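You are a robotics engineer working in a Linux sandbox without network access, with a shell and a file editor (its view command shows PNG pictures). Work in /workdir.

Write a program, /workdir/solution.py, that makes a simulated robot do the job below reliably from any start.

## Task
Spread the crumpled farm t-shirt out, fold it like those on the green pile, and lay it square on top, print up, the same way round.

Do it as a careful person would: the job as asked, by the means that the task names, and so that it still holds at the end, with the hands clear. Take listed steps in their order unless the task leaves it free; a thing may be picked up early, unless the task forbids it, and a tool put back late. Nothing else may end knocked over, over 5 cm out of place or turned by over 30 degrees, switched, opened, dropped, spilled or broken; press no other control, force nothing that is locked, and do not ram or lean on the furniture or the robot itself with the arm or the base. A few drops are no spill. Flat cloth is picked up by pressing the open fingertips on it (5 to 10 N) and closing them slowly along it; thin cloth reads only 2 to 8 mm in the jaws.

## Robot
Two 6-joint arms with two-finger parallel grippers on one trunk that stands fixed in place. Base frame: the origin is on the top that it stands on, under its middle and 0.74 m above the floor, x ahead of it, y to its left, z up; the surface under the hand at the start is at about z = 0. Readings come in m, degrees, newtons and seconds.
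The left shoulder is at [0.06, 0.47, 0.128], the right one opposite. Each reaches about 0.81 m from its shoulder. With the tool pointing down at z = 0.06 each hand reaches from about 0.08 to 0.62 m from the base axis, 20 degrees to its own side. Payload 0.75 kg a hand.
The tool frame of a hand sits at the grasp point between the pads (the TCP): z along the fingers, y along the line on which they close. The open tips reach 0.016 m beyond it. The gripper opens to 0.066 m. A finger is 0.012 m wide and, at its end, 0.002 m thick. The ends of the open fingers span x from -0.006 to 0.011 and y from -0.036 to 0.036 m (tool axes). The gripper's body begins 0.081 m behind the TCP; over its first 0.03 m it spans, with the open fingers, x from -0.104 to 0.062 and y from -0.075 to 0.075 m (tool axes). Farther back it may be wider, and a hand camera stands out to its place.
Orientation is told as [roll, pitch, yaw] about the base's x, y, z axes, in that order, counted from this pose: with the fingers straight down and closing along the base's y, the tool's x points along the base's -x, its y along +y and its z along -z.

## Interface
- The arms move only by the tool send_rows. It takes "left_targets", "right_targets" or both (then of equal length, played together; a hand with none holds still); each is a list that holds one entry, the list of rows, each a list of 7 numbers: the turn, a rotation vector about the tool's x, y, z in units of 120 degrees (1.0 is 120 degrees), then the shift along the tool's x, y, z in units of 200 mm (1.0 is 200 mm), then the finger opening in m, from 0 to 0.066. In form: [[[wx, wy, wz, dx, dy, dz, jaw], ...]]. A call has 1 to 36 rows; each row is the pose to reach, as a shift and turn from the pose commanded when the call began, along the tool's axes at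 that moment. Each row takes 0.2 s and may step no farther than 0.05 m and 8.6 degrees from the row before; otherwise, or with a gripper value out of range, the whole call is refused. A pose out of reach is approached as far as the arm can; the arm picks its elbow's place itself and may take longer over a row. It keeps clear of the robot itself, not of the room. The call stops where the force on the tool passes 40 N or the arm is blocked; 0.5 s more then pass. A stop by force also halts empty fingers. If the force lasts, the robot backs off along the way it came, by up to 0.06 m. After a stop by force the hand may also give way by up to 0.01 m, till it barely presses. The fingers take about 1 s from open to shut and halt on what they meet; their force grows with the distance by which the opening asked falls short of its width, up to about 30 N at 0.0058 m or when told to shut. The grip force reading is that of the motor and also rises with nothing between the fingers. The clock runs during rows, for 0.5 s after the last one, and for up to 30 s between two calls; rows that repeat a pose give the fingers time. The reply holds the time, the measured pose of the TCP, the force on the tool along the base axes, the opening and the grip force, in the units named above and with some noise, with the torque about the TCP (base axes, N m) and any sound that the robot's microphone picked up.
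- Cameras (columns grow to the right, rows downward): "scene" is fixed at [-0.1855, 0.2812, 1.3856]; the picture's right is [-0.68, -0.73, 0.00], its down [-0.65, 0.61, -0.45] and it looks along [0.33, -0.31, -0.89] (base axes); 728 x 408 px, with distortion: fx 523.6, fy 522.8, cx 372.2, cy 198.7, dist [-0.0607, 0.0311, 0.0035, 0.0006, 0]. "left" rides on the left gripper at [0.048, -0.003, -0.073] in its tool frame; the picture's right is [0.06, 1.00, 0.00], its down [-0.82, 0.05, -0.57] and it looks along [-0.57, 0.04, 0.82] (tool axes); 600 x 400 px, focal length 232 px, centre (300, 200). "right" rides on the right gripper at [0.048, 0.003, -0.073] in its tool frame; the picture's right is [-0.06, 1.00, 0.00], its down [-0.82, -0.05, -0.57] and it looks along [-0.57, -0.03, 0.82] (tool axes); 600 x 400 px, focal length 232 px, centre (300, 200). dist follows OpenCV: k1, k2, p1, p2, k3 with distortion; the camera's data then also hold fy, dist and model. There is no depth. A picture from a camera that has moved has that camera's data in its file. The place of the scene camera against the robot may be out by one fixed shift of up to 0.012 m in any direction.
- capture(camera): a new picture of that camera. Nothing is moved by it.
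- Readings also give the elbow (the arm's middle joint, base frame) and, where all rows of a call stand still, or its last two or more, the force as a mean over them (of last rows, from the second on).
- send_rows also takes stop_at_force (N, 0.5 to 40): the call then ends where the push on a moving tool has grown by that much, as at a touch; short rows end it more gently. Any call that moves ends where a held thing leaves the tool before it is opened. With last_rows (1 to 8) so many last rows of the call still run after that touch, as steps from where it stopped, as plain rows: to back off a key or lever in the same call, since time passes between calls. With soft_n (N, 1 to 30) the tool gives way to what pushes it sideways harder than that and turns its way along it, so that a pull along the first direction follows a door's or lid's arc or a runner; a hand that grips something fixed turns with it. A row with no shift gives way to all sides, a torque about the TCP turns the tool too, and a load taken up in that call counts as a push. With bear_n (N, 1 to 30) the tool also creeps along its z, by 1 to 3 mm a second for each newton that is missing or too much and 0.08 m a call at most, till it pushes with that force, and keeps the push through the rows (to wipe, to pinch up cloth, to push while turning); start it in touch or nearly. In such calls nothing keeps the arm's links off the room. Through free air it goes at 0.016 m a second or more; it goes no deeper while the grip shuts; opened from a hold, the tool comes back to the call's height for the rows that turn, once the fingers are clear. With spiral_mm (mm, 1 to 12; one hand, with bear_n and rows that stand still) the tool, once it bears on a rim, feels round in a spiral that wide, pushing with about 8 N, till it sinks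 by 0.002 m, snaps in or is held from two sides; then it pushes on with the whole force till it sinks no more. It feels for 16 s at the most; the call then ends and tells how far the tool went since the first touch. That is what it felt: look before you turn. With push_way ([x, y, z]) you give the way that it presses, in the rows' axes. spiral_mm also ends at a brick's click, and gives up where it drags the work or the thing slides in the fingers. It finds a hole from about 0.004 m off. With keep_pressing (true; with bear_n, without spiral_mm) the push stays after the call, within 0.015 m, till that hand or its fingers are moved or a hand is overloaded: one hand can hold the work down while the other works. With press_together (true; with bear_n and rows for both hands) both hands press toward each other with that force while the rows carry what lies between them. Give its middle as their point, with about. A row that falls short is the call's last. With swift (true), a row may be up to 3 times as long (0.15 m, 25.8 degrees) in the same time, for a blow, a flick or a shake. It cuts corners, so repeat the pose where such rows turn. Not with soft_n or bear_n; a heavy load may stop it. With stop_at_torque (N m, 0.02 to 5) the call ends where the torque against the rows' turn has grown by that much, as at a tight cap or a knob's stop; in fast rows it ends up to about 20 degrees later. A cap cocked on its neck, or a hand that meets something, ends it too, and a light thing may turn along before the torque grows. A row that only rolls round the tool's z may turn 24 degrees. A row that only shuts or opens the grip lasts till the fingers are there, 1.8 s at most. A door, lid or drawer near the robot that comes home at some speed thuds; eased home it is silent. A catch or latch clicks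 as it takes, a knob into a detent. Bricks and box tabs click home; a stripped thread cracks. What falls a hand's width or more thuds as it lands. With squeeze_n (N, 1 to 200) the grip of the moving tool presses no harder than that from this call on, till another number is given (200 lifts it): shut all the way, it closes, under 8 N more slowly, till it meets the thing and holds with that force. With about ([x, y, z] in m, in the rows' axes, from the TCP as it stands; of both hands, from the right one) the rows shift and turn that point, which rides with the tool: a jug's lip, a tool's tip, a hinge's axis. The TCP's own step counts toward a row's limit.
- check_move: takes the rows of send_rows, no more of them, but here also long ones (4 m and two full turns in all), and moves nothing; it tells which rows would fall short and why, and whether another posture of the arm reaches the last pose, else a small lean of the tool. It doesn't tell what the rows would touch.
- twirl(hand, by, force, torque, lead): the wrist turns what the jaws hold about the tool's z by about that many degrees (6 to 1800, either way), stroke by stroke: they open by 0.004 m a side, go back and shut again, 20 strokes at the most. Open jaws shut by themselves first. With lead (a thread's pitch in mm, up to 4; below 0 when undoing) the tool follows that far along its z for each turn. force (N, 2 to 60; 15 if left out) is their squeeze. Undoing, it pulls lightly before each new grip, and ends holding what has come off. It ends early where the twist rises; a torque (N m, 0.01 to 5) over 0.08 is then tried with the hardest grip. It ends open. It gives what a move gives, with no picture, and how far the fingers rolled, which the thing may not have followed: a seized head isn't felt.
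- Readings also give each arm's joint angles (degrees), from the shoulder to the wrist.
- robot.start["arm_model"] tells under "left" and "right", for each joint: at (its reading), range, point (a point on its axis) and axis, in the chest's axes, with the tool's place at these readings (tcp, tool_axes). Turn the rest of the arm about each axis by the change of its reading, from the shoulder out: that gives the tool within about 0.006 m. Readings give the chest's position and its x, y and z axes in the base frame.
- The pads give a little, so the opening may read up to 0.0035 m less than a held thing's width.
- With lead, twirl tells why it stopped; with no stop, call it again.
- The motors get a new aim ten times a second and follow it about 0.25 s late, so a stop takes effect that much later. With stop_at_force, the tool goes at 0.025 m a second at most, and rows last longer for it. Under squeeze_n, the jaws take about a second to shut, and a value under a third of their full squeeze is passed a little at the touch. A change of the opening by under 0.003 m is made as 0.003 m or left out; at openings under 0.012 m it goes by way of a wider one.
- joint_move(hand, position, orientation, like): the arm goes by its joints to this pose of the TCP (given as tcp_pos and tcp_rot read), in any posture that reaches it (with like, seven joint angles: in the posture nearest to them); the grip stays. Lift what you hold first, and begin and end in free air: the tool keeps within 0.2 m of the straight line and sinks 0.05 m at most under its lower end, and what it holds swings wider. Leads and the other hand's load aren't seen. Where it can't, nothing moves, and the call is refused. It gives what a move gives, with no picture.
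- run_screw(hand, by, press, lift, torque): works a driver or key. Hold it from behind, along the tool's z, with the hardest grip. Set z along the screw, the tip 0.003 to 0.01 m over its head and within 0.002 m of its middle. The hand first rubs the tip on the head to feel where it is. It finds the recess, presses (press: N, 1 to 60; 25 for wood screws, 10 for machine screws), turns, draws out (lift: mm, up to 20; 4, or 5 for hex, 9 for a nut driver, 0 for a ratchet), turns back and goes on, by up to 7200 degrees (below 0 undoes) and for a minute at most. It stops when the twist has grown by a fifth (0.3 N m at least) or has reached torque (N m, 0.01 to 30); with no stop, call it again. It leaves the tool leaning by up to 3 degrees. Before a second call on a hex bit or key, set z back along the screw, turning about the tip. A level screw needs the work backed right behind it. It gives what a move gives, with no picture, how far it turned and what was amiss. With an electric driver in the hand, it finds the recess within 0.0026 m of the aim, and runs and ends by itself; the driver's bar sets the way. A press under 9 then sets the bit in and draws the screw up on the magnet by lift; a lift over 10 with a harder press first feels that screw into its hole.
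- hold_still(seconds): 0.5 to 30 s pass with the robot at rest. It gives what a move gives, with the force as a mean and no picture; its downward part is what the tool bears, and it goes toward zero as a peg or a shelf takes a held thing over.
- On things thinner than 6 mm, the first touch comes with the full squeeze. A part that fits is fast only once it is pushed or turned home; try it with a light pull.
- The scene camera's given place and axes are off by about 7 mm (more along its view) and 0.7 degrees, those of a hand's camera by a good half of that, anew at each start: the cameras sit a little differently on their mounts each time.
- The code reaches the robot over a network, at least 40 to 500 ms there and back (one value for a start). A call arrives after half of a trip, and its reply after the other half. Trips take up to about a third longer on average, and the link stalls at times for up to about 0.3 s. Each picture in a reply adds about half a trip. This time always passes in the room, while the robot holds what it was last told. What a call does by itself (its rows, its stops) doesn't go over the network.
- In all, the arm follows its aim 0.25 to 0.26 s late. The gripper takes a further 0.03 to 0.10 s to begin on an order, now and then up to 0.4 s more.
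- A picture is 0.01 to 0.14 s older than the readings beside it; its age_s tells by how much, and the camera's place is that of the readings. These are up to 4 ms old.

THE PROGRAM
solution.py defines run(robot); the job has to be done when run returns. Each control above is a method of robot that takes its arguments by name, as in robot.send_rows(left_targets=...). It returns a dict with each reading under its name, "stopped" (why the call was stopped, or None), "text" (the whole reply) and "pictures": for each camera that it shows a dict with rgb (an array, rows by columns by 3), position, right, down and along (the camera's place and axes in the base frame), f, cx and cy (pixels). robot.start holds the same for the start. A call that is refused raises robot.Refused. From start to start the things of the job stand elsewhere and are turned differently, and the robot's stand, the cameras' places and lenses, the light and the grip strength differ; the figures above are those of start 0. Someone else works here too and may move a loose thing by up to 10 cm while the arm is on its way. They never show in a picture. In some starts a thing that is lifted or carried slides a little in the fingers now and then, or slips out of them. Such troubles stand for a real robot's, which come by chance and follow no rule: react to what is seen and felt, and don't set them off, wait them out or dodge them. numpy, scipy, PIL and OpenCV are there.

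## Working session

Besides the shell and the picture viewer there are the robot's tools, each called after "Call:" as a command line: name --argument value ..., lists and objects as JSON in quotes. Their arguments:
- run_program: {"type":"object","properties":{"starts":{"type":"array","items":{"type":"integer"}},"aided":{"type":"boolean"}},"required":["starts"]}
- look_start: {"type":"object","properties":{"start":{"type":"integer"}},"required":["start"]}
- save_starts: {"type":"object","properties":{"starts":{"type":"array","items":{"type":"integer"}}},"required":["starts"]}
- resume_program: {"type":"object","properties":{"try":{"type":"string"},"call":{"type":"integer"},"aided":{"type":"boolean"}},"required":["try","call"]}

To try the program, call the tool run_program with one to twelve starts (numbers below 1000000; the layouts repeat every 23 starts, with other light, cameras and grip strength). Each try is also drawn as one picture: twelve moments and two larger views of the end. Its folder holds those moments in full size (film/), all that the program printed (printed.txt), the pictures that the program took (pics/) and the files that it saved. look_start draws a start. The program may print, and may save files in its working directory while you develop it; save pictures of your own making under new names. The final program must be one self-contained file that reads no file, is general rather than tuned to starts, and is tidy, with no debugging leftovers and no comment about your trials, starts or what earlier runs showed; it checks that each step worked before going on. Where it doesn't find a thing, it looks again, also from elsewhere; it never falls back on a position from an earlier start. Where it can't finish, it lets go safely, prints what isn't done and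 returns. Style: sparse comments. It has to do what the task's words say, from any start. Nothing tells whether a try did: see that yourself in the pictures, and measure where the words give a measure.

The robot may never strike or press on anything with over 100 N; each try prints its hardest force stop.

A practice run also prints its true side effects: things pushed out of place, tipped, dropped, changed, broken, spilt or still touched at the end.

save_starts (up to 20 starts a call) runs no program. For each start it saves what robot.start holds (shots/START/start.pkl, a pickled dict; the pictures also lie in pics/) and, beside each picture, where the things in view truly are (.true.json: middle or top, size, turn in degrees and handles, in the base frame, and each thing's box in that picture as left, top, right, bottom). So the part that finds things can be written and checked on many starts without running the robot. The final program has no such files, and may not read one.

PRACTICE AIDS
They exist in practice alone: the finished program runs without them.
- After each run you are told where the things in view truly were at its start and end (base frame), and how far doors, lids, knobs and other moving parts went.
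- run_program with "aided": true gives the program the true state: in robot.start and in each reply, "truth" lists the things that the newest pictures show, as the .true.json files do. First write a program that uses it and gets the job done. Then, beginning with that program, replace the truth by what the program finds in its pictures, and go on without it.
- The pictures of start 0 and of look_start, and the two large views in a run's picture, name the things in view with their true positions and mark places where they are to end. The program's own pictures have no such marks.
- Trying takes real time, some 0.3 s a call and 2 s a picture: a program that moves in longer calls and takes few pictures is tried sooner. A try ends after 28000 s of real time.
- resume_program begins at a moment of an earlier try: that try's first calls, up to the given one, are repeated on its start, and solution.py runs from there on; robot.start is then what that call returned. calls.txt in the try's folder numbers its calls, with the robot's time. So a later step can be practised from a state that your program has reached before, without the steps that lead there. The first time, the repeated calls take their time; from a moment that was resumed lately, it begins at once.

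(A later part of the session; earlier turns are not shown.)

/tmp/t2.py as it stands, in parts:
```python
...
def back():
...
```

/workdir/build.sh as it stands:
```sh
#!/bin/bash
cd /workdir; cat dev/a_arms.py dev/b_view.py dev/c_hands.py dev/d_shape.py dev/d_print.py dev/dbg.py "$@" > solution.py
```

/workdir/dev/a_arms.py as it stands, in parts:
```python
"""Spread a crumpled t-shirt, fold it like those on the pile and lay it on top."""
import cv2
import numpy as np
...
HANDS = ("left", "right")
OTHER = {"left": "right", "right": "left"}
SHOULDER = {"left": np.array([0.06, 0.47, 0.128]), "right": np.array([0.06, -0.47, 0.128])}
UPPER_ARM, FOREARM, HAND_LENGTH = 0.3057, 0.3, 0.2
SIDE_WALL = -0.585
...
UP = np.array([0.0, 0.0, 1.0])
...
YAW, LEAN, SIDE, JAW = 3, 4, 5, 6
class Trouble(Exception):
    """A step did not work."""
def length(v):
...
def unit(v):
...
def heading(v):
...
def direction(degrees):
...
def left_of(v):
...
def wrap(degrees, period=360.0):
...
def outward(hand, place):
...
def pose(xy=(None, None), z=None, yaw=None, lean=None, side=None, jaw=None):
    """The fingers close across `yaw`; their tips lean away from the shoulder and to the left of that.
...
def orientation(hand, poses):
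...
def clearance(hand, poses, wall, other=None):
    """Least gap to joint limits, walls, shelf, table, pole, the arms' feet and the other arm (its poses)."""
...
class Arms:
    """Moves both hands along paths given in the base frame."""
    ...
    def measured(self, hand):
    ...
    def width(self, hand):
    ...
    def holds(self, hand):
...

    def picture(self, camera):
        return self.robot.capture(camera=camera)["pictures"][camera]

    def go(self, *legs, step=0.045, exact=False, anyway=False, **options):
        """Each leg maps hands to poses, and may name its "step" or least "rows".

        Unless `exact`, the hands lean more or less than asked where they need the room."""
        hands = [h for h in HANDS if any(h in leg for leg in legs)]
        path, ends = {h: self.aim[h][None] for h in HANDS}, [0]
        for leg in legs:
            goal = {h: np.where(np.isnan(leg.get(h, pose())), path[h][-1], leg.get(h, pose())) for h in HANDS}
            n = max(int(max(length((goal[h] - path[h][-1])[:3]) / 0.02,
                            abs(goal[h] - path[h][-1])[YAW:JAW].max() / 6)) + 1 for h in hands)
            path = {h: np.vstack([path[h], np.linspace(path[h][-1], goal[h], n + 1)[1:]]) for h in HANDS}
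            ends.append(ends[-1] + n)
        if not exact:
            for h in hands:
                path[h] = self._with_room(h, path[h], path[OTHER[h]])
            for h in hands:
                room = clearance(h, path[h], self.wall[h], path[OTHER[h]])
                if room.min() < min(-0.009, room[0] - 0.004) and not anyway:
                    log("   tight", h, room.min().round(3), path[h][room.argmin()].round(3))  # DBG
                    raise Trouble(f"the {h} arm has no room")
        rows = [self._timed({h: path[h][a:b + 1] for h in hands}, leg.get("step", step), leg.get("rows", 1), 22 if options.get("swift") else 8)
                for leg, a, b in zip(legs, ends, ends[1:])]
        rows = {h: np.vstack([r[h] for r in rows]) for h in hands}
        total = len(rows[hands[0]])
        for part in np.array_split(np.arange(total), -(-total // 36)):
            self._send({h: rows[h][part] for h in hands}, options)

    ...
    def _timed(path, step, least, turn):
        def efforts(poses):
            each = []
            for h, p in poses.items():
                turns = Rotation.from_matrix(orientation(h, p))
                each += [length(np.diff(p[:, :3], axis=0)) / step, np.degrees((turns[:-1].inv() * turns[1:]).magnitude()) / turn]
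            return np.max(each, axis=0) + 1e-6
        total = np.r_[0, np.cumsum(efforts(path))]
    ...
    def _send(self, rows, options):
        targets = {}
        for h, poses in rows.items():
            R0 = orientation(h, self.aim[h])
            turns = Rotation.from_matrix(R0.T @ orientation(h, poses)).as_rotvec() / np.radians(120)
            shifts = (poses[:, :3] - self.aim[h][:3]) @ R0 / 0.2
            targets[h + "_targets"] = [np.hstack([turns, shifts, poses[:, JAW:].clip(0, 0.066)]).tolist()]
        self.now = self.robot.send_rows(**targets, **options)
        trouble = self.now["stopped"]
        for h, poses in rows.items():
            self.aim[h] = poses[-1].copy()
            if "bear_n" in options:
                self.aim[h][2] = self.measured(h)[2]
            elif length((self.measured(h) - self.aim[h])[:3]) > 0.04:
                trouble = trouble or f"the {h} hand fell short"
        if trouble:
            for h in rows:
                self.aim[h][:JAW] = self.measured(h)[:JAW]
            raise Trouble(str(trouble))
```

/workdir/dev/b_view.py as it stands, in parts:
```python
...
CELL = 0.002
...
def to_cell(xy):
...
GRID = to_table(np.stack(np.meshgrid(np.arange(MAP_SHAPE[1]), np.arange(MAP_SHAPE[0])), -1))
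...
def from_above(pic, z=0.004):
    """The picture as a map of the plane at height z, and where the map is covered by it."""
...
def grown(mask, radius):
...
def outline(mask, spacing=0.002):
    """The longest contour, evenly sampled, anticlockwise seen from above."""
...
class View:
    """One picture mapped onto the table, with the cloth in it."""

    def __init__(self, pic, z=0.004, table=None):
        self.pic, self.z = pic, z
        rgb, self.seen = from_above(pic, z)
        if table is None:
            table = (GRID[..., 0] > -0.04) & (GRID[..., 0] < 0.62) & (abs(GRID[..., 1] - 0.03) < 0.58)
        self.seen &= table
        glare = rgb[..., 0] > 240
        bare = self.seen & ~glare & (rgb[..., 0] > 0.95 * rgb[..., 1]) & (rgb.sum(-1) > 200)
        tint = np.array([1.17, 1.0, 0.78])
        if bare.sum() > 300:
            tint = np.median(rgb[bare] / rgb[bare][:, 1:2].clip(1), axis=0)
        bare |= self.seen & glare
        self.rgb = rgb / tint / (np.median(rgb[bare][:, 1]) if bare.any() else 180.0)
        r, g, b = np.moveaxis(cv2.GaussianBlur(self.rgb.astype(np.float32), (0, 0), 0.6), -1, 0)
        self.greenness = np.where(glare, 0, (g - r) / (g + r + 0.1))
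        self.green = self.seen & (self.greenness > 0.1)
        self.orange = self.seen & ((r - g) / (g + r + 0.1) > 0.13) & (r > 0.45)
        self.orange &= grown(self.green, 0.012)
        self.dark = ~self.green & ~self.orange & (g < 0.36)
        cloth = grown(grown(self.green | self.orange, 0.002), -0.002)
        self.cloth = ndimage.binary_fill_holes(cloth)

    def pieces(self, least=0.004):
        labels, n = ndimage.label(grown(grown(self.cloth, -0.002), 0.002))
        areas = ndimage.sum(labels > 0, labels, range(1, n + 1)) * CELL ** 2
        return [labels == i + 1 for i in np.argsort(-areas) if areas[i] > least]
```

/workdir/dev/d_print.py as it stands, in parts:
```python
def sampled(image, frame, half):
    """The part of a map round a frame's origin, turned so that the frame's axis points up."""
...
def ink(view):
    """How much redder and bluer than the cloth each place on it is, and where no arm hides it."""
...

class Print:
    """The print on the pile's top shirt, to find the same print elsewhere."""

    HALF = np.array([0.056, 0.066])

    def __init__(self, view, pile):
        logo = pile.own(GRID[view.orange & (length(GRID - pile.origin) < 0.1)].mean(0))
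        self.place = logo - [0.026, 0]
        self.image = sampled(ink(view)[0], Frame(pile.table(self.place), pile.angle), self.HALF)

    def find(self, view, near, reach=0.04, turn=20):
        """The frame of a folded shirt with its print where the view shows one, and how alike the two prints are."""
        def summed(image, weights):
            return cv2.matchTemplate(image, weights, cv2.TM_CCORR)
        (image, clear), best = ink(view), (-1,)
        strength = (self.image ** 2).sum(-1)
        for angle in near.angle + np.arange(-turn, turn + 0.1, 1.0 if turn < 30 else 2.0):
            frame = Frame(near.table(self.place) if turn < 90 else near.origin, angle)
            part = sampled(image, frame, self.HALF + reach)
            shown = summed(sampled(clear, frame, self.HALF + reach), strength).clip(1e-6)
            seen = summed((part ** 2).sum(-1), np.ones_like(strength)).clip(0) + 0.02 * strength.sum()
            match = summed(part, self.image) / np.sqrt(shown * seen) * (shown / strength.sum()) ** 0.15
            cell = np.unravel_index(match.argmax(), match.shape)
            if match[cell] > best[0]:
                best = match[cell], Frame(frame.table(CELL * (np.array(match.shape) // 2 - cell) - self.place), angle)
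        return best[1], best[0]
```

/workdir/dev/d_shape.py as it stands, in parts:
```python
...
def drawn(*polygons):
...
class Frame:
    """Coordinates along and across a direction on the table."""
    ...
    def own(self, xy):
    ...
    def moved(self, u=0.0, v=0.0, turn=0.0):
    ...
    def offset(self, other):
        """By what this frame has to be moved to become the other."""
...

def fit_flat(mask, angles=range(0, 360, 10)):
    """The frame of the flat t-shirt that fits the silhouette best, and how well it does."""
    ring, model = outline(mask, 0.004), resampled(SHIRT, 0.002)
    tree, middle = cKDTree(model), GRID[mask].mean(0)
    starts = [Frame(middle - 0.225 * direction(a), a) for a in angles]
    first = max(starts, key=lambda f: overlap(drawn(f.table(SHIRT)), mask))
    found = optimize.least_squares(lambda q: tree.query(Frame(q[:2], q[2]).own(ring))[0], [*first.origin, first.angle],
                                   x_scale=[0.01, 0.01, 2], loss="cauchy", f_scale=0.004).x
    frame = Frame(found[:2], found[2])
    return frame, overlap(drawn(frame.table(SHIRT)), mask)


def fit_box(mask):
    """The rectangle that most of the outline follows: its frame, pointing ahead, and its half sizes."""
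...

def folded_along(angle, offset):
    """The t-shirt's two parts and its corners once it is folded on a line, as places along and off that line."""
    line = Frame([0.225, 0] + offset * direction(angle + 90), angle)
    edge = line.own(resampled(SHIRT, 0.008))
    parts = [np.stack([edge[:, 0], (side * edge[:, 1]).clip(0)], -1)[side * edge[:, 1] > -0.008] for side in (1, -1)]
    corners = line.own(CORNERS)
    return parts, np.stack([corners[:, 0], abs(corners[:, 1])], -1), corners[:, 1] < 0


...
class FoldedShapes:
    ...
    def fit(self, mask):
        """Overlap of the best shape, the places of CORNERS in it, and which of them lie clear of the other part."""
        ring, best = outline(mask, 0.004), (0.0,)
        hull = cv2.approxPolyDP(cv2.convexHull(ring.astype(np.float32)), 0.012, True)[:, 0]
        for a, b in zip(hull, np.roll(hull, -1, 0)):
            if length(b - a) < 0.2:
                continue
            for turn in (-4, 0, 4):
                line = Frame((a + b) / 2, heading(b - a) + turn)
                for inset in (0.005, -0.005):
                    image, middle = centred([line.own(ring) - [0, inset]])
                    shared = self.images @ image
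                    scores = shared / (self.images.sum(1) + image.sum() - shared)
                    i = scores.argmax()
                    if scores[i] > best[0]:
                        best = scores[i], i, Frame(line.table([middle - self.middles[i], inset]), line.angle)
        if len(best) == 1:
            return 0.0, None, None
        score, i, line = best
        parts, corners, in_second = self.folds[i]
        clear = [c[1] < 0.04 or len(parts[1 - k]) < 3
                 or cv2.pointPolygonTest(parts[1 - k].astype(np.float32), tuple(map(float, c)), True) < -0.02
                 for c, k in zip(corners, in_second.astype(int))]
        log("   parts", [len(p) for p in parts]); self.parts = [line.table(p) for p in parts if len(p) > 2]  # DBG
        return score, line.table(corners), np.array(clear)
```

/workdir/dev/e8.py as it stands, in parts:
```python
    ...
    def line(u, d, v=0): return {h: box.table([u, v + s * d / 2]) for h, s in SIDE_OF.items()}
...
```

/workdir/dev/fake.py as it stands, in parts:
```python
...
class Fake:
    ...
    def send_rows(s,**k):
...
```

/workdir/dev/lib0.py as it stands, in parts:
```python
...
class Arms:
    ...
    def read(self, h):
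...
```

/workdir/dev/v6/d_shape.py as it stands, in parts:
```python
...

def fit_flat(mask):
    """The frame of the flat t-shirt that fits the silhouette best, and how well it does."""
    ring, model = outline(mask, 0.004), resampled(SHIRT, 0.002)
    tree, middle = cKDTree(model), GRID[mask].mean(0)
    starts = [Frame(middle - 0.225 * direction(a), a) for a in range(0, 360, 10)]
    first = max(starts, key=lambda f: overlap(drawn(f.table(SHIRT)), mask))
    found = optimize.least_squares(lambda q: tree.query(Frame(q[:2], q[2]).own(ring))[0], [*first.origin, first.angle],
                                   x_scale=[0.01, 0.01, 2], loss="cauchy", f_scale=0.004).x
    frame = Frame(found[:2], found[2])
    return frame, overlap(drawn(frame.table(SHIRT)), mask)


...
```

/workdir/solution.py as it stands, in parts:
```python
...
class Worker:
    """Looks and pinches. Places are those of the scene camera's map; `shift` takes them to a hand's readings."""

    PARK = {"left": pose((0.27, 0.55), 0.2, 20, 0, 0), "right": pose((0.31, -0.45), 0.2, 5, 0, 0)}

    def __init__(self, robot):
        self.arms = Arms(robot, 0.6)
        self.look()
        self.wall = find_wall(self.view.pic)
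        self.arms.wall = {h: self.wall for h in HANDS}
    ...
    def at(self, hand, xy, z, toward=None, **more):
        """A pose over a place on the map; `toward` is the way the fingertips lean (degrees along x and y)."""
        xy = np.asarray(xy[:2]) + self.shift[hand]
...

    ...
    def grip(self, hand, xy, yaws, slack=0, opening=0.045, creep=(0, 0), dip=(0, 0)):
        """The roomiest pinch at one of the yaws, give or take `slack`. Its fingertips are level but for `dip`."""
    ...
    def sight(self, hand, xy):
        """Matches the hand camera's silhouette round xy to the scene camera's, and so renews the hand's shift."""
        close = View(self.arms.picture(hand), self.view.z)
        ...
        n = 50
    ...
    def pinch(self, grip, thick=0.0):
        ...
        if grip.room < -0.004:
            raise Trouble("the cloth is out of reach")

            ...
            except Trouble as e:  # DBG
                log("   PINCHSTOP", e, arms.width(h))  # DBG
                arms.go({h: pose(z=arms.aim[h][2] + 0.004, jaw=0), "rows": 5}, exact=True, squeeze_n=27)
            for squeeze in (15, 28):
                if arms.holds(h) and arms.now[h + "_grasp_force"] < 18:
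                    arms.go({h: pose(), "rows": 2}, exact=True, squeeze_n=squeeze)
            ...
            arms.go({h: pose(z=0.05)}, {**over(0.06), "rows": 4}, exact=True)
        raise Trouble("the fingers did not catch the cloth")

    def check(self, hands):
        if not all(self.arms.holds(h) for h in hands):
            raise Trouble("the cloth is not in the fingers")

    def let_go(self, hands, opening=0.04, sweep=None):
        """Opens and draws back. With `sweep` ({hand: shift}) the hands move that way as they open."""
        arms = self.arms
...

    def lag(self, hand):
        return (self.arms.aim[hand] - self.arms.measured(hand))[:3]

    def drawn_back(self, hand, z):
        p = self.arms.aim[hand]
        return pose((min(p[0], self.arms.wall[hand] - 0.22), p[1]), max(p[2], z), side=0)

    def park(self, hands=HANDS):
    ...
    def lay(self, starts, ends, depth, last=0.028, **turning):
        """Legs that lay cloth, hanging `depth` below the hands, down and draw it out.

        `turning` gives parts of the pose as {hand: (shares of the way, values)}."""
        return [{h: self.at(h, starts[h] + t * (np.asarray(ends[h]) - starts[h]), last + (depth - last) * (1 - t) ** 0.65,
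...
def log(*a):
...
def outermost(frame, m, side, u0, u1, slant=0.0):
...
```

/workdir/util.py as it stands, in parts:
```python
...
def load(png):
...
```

```bash
cd /workdir && cp dev/c_hands.py dev/c_hands_e13.py && cp solution.py dev/solution_019.py && python3 - <<'EOF'
a=open('dev/a_arms.py').read()
a=a.replace('''        self.now = self.robot.send_rows(**targets, **options)
''','''        try:
            self.now = self.robot.send_rows(**targets, **options)
        except self.robot.Refused as refusal:
            raise Trouble(f"a move was refused: {refusal}")
''')
a=a.replace('''        rows = [self._timed({h: path[h][a:b + 1] for h in hands}, leg.get("step", step), leg.get("rows", 1), 22 if options.get("swift") else 8)
                for leg, a, b in zip(legs, ends, ends[1:])]''','''        turn = 22 if options.get("swift") else 8
        rows = [self._timed({h: path[h][a:b + 1] for h in hands}, leg.get("step", step), leg.get("rows", 1), turn)
                for leg, a, b in zip(legs, ends, ends[1:])]''')
a=a.replace('''                each += [length(np.diff(p[:, :3], axis=0)) / step, np.degrees((turns[:-1].inv() * turns[1:]).magnitude()) / turn]''','''                each += [length(np.diff(p[:, :3], axis=0)) / step,
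                         np.degrees((turns[:-1].inv() * turns[1:]).magnitude()) / turn]''')
a=a.replace('''OTHER = {"left": "right", "right": "left"}
''','''OTHER = {"left": "right", "right": "left"}
SIDE_OF = {"left": 1, "right": -1}
''')
a=a.replace('''    def picture(self, camera):''','''    def lag(self, hand):
        return (self.aim[hand] - self.measured(hand))[:3]

    def fingers(self, hand):
        return orientation(hand, self.aim[hand])[:, 2]

    def picture(self, camera):''')
open('dev/a_arms.py','w').write(a)

b=open('dev/b_view.py').read()
b=b.replace('''    def __init__(self, pic, z=0.004, table=None):
        self.pic, self.z = pic, z
        rgb, self.seen = from_above(pic, z)
        if table is None:
            table = (GRID[..., 0] > -0.04) & (GRID[..., 0] < 0.62) & (abs(GRID[..., 1] - 0.03) < 0.58)
        self.seen &= table
''','''    def __init__(self, pic, z=0.004):
        self.pic, self.z = pic, z
        rgb, self.seen = from_above(pic, z)
        self.seen &= (GRID[..., 0] > -0.04) & (GRID[..., 0] < 0.62) & (abs(GRID[..., 1] - 0.03) < 0.58)
''')
b=b.replace('''        self.greenness = np.where(glare, 0, (g - r) / (g + r + 0.1))
        self.green = self.seen & (self.greenness > 0.1)
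''','''        self.green = self.seen & ~glare & ((g - r) / (g + r + 0.1) > 0.1)
''')
b=b[:b.index("\n    def pieces(")]+'''

def pieces(mask, least=0.004):
    """The separate parts of a mask with more than the least area, largest first."""
    labels, n = ndimage.label(grown(grown(mask, -0.003), 0.003))
    areas = np.bincount(labels.ravel())[1:] * CELL ** 2
    return [labels == i + 1 for i in np.argsort(-areas) if areas[i] > least]


def tips(mask, sharper=140, span=0.03):
    """Corners of a silhouette as (place, inward direction)."""
    ring, n = outline(mask), int(span / 0.002)
    a, b = np.roll(ring, n, 0) - ring, np.roll(ring, -n, 0) - ring
    angle = np.degrees(np.arctan2(b[:, 0] * a[:, 1] - b[:, 1] * a[:, 0], (a * b).sum(1))) % 360
    found = np.where((angle == ndimage.minimum_filter1d(angle, 21, mode="wrap")) & (angle < sharper))[0]
    return [(ring[i], unit(unit(a[i]) + unit(b[i]))) for i in found]


def lobes(mask, radius=0.04):
    """Flaps that stand out from a heap, biggest first, in the form of tips."""
    beyond = ndimage.distance_transform_edt(~grown(grown(mask, -radius), radius)) * CELL * mask
    labels, n = ndimage.label(beyond > 0.004)
    sizes, corners = ndimage.sum(beyond, labels, range(1, n + 1)), tips(mask, 170)
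    ends = [GRID[ndimage.maximum_position(beyond, labels, i + 1)] for i in np.argsort(-sizes)]
    return [min(corners, key=lambda t: length(t[0] - end)) for end in ends]


def find_wall(pic):
    """How far ahead the bright table top ends."""
    rgb, seen = from_above(pic, 0.0)
    band = abs(GRID[0, :, 1] - 0.05) < 0.25
    light = np.log(rgb[:, band].sum(-1) + 20)
    drop = (light[4:] - light[:-4]) * (seen[4:, band] & seen[:-4, band])
    drop = np.percentile(ndimage.maximum_filter1d(drop, 3, axis=0), 35, axis=1)
    ahead = GRID[2:-2, 0, 0]
    return ahead[np.argmax(drop * (ahead > 0.45))]
'''
open('dev/b_view.py','w').write(b)

d=open('dev/d_shape.py').read()
d=d.replace('''def fit_flat(mask, angles=range(0, 360, 10)):
    """The frame of the flat t-shirt that fits the silhouette best, and how well it does."""''','''def fit_flat(mask):
    """The frame of the flat t-shirt, collar toward the robot, that fits the silhouette best, and how well it does."""''').replace("for a in angles]","for a in range(160, 201, 10)]")
d=d.replace('''def folded_along(''','''def outermost(frame, mask, side, u0, u1, slant=0.0):
    """The point of the outline, between two places along the frame, that lies farthest to one side."""
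    uv = frame.own(outline(mask))
    uv = uv[(uv[:, 0] > u0) & (uv[:, 0] < u1)]
    if not len(uv):
        raise Trouble("the shirt is not where it was left")
    return uv[(side * uv[:, 1] + slant * uv[:, 0]).argmax()]


def edge_at(frame, points, side, u0, u1):
    """How far from the frame's axis the points on one side lie; nan where there are none."""
    uv = frame.own(points) * [1, side]
    v = uv[(uv[:, 0] > u0) & (uv[:, 0] < u1) & (uv[:, 1] > 0.04), 1]
    return np.median(v) if len(v) > 4 else np.nan


def side_edges(frame, mask, u):
    edges = {h: edge_at(frame, outline(mask), side, u - 0.008, u + 0.008) for h, side in SIDE_OF.items()}
    if np.isnan(list(edges.values())).any():
        raise Trouble("the shirt's edges are not in view")
    return {h: frame.table([u, side * edges[h]]) for h, side in SIDE_OF.items()}


def end_at(frame, mask, sign):
    uv = frame.own(outline(mask)) * sign
    u = uv[(abs(uv[:, 1]) < 0.05) & (uv[:, 0] > 0), 0]
    if len(u) < 3:
        raise Trouble("the shirt's end is not in view")
    return sign * np.percentile(u, 70)


def follow(frame, before, points, side):
    """The frame, moved along with the half of the outline that is not being folded."""
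    def placed(q):
        return Frame(q[:2] - 0.25 * direction(q[2]), q[2])
    kept = frame.own(before)
    tree = cKDTree(kept[side * kept[:, 1] < 0.06])
    q = [*frame.table([0.25, 0]), frame.angle]
    for scale in (0.015, 0.004):
        uv = placed(q).own(points)
        use = side * uv[:, 1] < 0.045
        weight = np.interp(uv[use, 0], [0.1, 0.3], [0.5, 1])
        q = optimize.least_squares(lambda q: weight * tree.query(placed(q).own(points[use]))[0], q,
                                   x_scale=[0.01, 0.01, 2], loss="cauchy", f_scale=scale).x
    return placed(q)


def folded_along(''')
d=d.replace('''        log("   parts", [len(p) for p in parts]); self.parts = [line.table(p) for p in parts if len(p) > 2]  # DBG\n''','')
open('dev/d_shape.py','w').write(d)

p=open('dev/d_print.py').read()
p=p[:p.index("class Print:")]+'''class Print:
    """The print on a folded shirt, to find the same print elsewhere."""

    HALF = np.array([0.056, 0.066])

    def __init__(self, view, frame):
        logo = view.orange & (length(GRID - frame.origin) < 0.1)
        if logo.sum() < 30:
            raise Trouble("the print does not show")
        self.place = frame.own(GRID[logo].mean(0)) - [0.026, 0]
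        self.image = sampled(ink(view)[0], frame.moved(*self.place), self.HALF)

    def find(self, view, near, reach=0.04, turn=20):
        """The frame of a folded shirt with its print where the view shows one, and how alike the two prints are."""
        def summed(image, weights):
            return cv2.matchTemplate(image, weights, cv2.TM_CCORR)
        (image, clear), best = ink(view), (-1, near)
        strength = (self.image ** 2).sum(-1)
        for angle in range(-turn, turn + 1):
            frame = near.moved(*self.place, angle)
            part = sampled(image, frame, self.HALF + reach)
            shown = summed(sampled(clear, frame, self.HALF + reach), strength).clip(1e-6)
            seen = summed((part ** 2).sum(-1), np.ones_like(strength)).clip(0) + 0.02 * strength.sum()
            match = summed(part, self.image) / np.sqrt(shown * seen) * (shown / strength.sum()) ** 0.15
            cell = np.unravel_index(match.argmax(), match.shape)
            if match[cell] > best[0]:
                best = match[cell], frame.moved(*(CELL * (np.array(match.shape) // 2 - cell) - self.place))
        return best[1], best[0]


class Pile:
    """The stack of folded shirts. Its frame points to their collars."""

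    TOP = 0.042

    def __init__(self, view):
        for piece in pieces(view.cloth, 0.028):
            top = View(view.pic, 0.02).cloth & View(view.pic, 0.031).cloth & grown(piece, 0.006)
            self.frame, self.half = fit_box(top)
            if (view.orange & piece).sum() > 30 and abs(top.sum() * CELL ** 2 / (4 * self.half.prod()) - 1) < 0.05:
                self.outline = self.frame.own(outline(piece))
                self.print = Print(View(view.pic, self.TOP), self.frame)
                return
        raise Trouble("the pile is not in view")

    def mask(self):
        return grown(drawn(self.frame.table(self.outline)), 0.006)

    def track(self, pic):
        """Follows the pile if it has been moved, and tells whether its own print lies bare."""
        view = View(pic, self.TOP)
        if self.print.find(view, self.frame, 0.002, 1)[1] > 0.972:
            return True
        frame, alike = self.print.find(view, self.frame, 0.11)
        log("   pile?", self.frame.offset(frame).round(3), round(alike, 3))  # DBG
        if alike > 0.965:
            self.frame = frame
        return alike > 0.965
'''
open('dev/d_print.py','w').write(p)
EOF
cat > dev/c_hands.py <<'EOF'


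class Grip:
    """A pinch: its pose on the map, how wide the fingers start, and how the hand creeps and leans as they shut."""

    def __init__(self, hand, spot, room, opening, inward, creep=0.0, scoop=0.0):
        self.hand, self.pose, self.room, self.opening = hand, spot, room, opening
        self.inward, self.creep, self.scoop = inward, creep, scoop
        self.xy = spot[:2] + creep * inward


class Worker:
    """Looks and pinches. Places are those of the scene camera's map; `shift` takes them to a hand's readings."""

    PARK = {"left": pose((0.27, 0.55), 0.2, 20, 0, 0), "right": pose((0.31, -0.45), 0.2, 5, 0, 0)}
    LOOKOUT = {"left": pose((0.3, 0.25), 0.35, 0, 0, 0), "right": pose((0.33, -0.25), 0.33, 0, 0, 0)}

    def __init__(self, robot):
        self.view = View(robot.start["pictures"]["scene"])
        self.wall = find_wall(self.view.pic)
        self.arms = Arms(robot, self.wall)
        self.shift = {h: np.zeros(2) for h in HANDS}
        self.shift_known = set()
        self.pile = None

    def look(self, z=0.004, camera="scene"):
        self.view = View(self.arms.picture(camera), z)
        return self.view

    def search(self, find, z=0.004):
        """What `find` makes of a view. Where it fails, each hand in turn moves and lends its own camera."""
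        try:
            return find(self.look(z))
        except Trouble as trouble:
            missing = trouble
        for hand in HANDS:
            self.arms.go({hand: self.LOOKOUT[hand]}, anyway=True)
            views = [self.look(z), self.look(z, hand)]
            self.park([hand])
            for self.view in [self.look(z)] + views:
                with suppress(Trouble):
                    return find(self.view)
        raise missing

    def shirt(self, z=0.004):
        """The silhouette of the shirt on the table."""
        def beside_pile(view):
            if view.pic.get("dist") is not None:
                self.pile.track(view.pic)
            found = pieces(view.cloth & ~self.pile.mask())
            if not found:
                raise Trouble("the shirt is not in view")
            return found[0]
        return self.search(beside_pile, z)

    def free_edges(self, z):
        """Points of the shirt's outline that border on bare table."""
        view, pile = self.look(z), self.pile.mask()
        ring = np.vstack([outline(piece) for piece in pieces(view.cloth & ~pile, 0.0006)])
        c, r = np.round(to_cell(ring)).astype(int).T
        return ring[~grown(view.dark | ~view.seen | pile, 0.008)[r, c]]

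    def at(self, hand, xy, z, toward=None, **more):
        """A pose over a place on the map; `toward` is the way the fingertips lean (degrees along x and y)."""
        xy = np.asarray(xy[:2]) + self.shift[hand]
        if toward is not None:
            more.update(lean=outward(hand, xy) @ toward, side=left_of(outward(hand, xy)) @ toward)
        return pose(xy, z, **more)

    def both(self, places, z, **more):
        return {h: self.at(h, places[h], z, **{name: v[h] if isinstance(v, dict) else v for name, v in more.items()})
                for h in HANDS}

    def _roomiest(self, hand, xy, yaws, slack, dip=(0, 0)):
        """A pose at one of the yaws, give or take `slack`, and its room. Its fingertips are level but for `dip`."""
        spot = self.at(hand, xy, 0.018, jaw=0)
        out = outward(hand, spot)
        turn, lean, yaw = (a.ravel() for a in np.meshgrid(np.linspace(-slack, slack, 2 * int(slack // 8) + 1),
                                                          np.arange(-52, 53, 4), yaws))
        roll = wrap(yaw + turn - heading(out))
        poses = np.tile(spot, (len(turn), 1))
        poses[:, YAW] = heading(out) + roll
        toward = lean[:, None] * direction(poses[:, YAW]) + dip
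        poses[:, LEAN], poses[:, SIDE] = toward @ out, toward @ left_of(out)
        other = self.arms.aim[OTHER[hand]]
        room = np.min([clearance(hand, poses + pose((0, 0), dz, 0, 0, 0, 0), self.arms.wall[hand], other)
                       for dz in (0, 0.045)], axis=0)
        best = np.argmax(4000 * room.clip(None, 0.018) - 0.4 * abs(lean) - 15 * abs(turn) / (slack + 1)
                         - 0.05 * abs(roll) - 99 * (abs(roll) > 140))
        poses[best, :2] = xy
        return poses[best], room[best]

    def tip_grip(self, hand, tip, inset=0.013, opening=0.045, slack=45):
        """A pinch across a corner of the cloth."""
        place, inward = tip
        for turn in (slack, 90):
            spot, room = self._roomiest(hand, place + inset * inward, heading(inward) + np.array([0, 180]), turn)
            if room > 0.002:
                break
        return Grip(hand, spot, room, opening, inward)

    def edge_grip(self, hand, edge, inward, yaw, bite=0.017, opening=0.036, slack=8, dip=0, scoop=0):
        """A pinch in which one finger holds the cloth down while the other scoops its edge up."""
        spot, room = self._roomiest(hand, edge + (bite - opening / 2) * inward, [yaw], slack, dip * inward)
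        return Grip(hand, spot, room, opening, inward, opening / 2, scoop)

    def sight(self, hand, xy):
        """Matches the hand camera's silhouette round xy to the scene camera's, and so renews the hand's shift."""
        close = View(self.arms.picture(hand), self.view.z)
        guess = xy + self.shift[hand]
        n, reach = 50, 13 if hand in self.shift_known else 22
        weight = (close.seen & ~grown(close.dark, 0.004)) * np.exp(-(length(GRID - guess) / 0.06) ** 2)
        c, r = np.round(to_cell(guess)).astype(int)
        patch = np.pad(((close.cloth * 2.0 - 1) * weight).astype(np.float32), n)[r:r + 2 * n + 1, c:c + 2 * n + 1]
        c, r = np.round(to_cell(xy)).astype(int)
        scene = ((self.view.cloth * 2.0 - 1) * ~self.view.dark).astype(np.float32)
        m = n + reach
        match = cv2.matchTemplate(np.pad(scene, m)[r:r + 2 * m + 1, c:c + 2 * m + 1], patch, cv2.TM_CCORR)
        match /= max(np.abs(patch).sum(), 1.0)
        steps = np.arange(-reach, reach + 1)
        cost = 0.03 * (steps[:, None] ** 2 + steps ** 2) / reach ** 2
        j, i = np.unravel_index((match - cost).argmax(), match.shape)
        log("   sight", hand, np.round(self.shift[hand], 3), CELL * np.array([steps[j], steps[i]]), match[j, i].round(2), patch.clip(0).sum().round())  # DBG
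        if match[j, i] > 0.75 and patch.clip(0).sum() > 25:
            self.shift[hand] = self.shift[hand] + CELL * np.array([steps[j], steps[i]])
            self.shift_known.add(hand)
            for h in HANDS:
                if h not in self.shift_known:
                    self.shift[h] = self.shift[hand].copy()
                self.arms.wall[h] = self.wall + self.shift[h][0]

    def pinch(self, grip, height=0.0, least=0.0):
        """Takes cloth that lies `height` thick and tells where; with under `least` in the jaws it bites once more."""
        arms, h, spot = self.arms, grip.hand, grip.pose
        log("   grip", h, grip.pose.round(3).tolist(), grip.room.round(3))  # DBG
        if grip.room < -0.004:
            raise Trouble("the cloth is out of reach")

        def over(z, by=0.0):
            return {h: self.at(h, spot[:2] + by, z + height, yaw=spot[YAW], lean=spot[LEAN], side=spot[SIDE],
                               jaw=grip.opening)}
        fingers = orientation(h, over(0)[h])[:2, 2]
        arms.go(over(0.095, -0.06 * fingers), over(0.06))
        for deeper in (0, 0.006):
            self.sight(h, spot[:2])
            by = deeper * grip.inward - 0.016 * fingers + arms.lag(h)[:2].clip(-0.01, 0.01)
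            arms.go(over(0.05, by), over(0.022, by), exact=True)
            self._shut(grip, 6 if height else 4)
            if arms.holds(h) and (deeper or arms.width(h) > least):
                return grip.xy + deeper * grip.inward
            log("   MISSED", arms.width(h))  # DBG
            if arms.holds(h):
                self.let_go([h], grip.opening, {h: -grip.creep * grip.inward})
            arms.go({h: pose(z=0.05 + height)}, {**over(0.06), "rows": 4}, exact=True)
        raise Trouble("the fingers did not catch the cloth")

    def _shut(self, grip, pressing_rows):
        arms, h = self.arms, grip.hand
        now, out = arms.aim[h], outward(h, arms.aim[h])
        shut = [{h: pose(jaw=0)}]
        if grip.creep:
            lean, side = now[LEAN:JAW] + grip.scoop * np.array([out, left_of(out)]) @ grip.inward
            shut = [{h: pose(now[:2] + grip.creep * grip.inward, now[2] - 0.0002 * grip.scoop, lean=lean, side=side,
                             jaw=0), "rows": 4}, {h: pose(), "rows": 5}]
        press = 4 if length(now[:2] - SHOULDER[h][:2]) < 0.25 else 6
        try:
            arms.go({h: pose(), "rows": pressing_rows}, *shut, exact=True, bear_n=press, squeeze_n=28,
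                    push_way=(orientation(h, now).T @ -UP).tolist())
        except Trouble:
            log("   PINCHSTOP", arms.width(h))  # DBG
            arms.go({h: pose(z=arms.aim[h][2] + 0.004, jaw=0), "rows": 5}, exact=True, squeeze_n=27)
        # A slack grip tightens when it is given a new limit.
        for squeeze in (15, 28):
            if arms.holds(h) and arms.now[h + "_grasp_force"] < 18:
                arms.go({h: pose(), "rows": 2}, exact=True, squeeze_n=squeeze)

    def check(self, hands=HANDS):
        if not all(self.arms.holds(h) for h in hands):
            raise Trouble("the cloth is not in the fingers")

    def let_go(self, hands=HANDS, opening=0.04, sweep=None):
        """Opens and draws back. With `sweep` ({hand: shift}) the hands move that way as they open."""
        arms = self.arms
        legs = [{h: pose(jaw=opening) for h in hands}]
        spots = {h: arms.aim[h][:3] for h in hands}
        if sweep:
            spots = {h: spots[h] + [*sweep[h], 0.003] for h in hands}
            legs = [{**{h: pose((arms.aim[h][:2] + spots[h][:2]) / 2, jaw=opening) for h in hands}, "rows": 3},
                    {**{h: pose(spots[h], spots[h][2]) for h in hands}, "rows": 3}]
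        away = {h: spots[h] - (0.01 if sweep else 0.03) * arms.fingers(h) + 0.03 * UP for h in hands}
        arms.go(*legs, exact=True)
        arms.go({h: pose(away[h], away[h][2]) for h in hands}, anyway=True)

    def drawn_back(self, hand, z):
        p = self.arms.aim[hand]
        return pose((min(p[0], self.arms.wall[hand] - 0.22), p[1]), max(p[2], z), side=0)

    def park(self, hands=HANDS):
        self.arms.go({h: self.drawn_back(h, 0.11) for h in hands}, {h: self.PARK[h] for h in hands}, anyway=True)

    def give_up(self):
        """Puts down whatever is held and gets both hands clear, from wherever they are."""
        arms = self.arms
        with suppress(Trouble):
            high = [h for h in HANDS if arms.holds(h) and arms.aim[h][2] > 0.16]
            if high:
                arms.go({h: pose((0.3, 0.15 + 0.15 * SIDE_OF[h]), 0.08, lean=10, side=0) for h in high})
        with suppress(Trouble):
            arms.go({h: pose(z=max(arms.aim[h][2], 0.02) + 0.012, jaw=0.04) for h in HANDS}, exact=True)
        with suppress(Trouble):
            cramped = {h: length(arms.aim[h][:2] - SHOULDER[h][:2]) < 0.25 for h in HANDS}
            arms.go({h: pose(p[:2] + 0.03 * cramped[h] * outward(h, p), max(p[2], 0.09) + 0.02)
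                     for h, p in arms.aim.items()}, anyway=True)
        for hands in (["left"], ["right"], HANDS):
            with suppress(Trouble):
                self.park(hands)

    def attempt(self, step, *arguments):
        """Runs a step whose outcome the next look will judge."""
        try:
            step(self, *arguments)
        except Trouble:
            log("trouble", sys.exc_info()[1])  # DBG
            self.give_up()

    def lay(self, starts, ends, depth, **turning):
        """Legs that lay cloth, hanging `depth` below the hands, down and draw it out.

        `turning` gives parts of the pose as {hand: (shares of the way, values)}."""
        return [{h: self.at(h, starts[h] + t * (ends[h] - starts[h]), 0.028 + (depth - 0.028) * (1 - t) ** 0.65,
                            **{name: np.interp(t, *v[h]) for name, v in turning.items()})
                 for h in starts} for t in (0, 0.25, 0.5, 0.7, 0.87, 0.97, 1)]
EOF
sed -i 's/^import cv2$/from contextlib import suppress\n\nimport cv2/' dev/a_arms.py; head -8 dev/a_arms.py
python3 -c "
import pickle
s=pickle.load(open('/workdir/shots/0/start.pkl','rb'))
for c,p in s['pictures'].items(): print(c,[k for k in p])
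"
```

```text
"""Spread a crumpled t-shirt, fold it like those on the pile and lay it on top."""
from contextlib import suppress

import cv2
import numpy as np
from scipy import ndimage, optimize
from scipy.spatial import cKDTree
from scipy.spatial.transform import Rotation
scene ['position', 'right', 'down', 'along', 'f', 'cx', 'cy', 'fy', 'dist', 'model', 'age_s', 'rgb']
right ['position', 'right', 'down', 'along', 'f', 'cx', 'cy', 'age_s', 'rgb']
left ['position', 'right', 'down', 'along', 'f', 'cx', 'cy', 'age_s', 'rgb']
```

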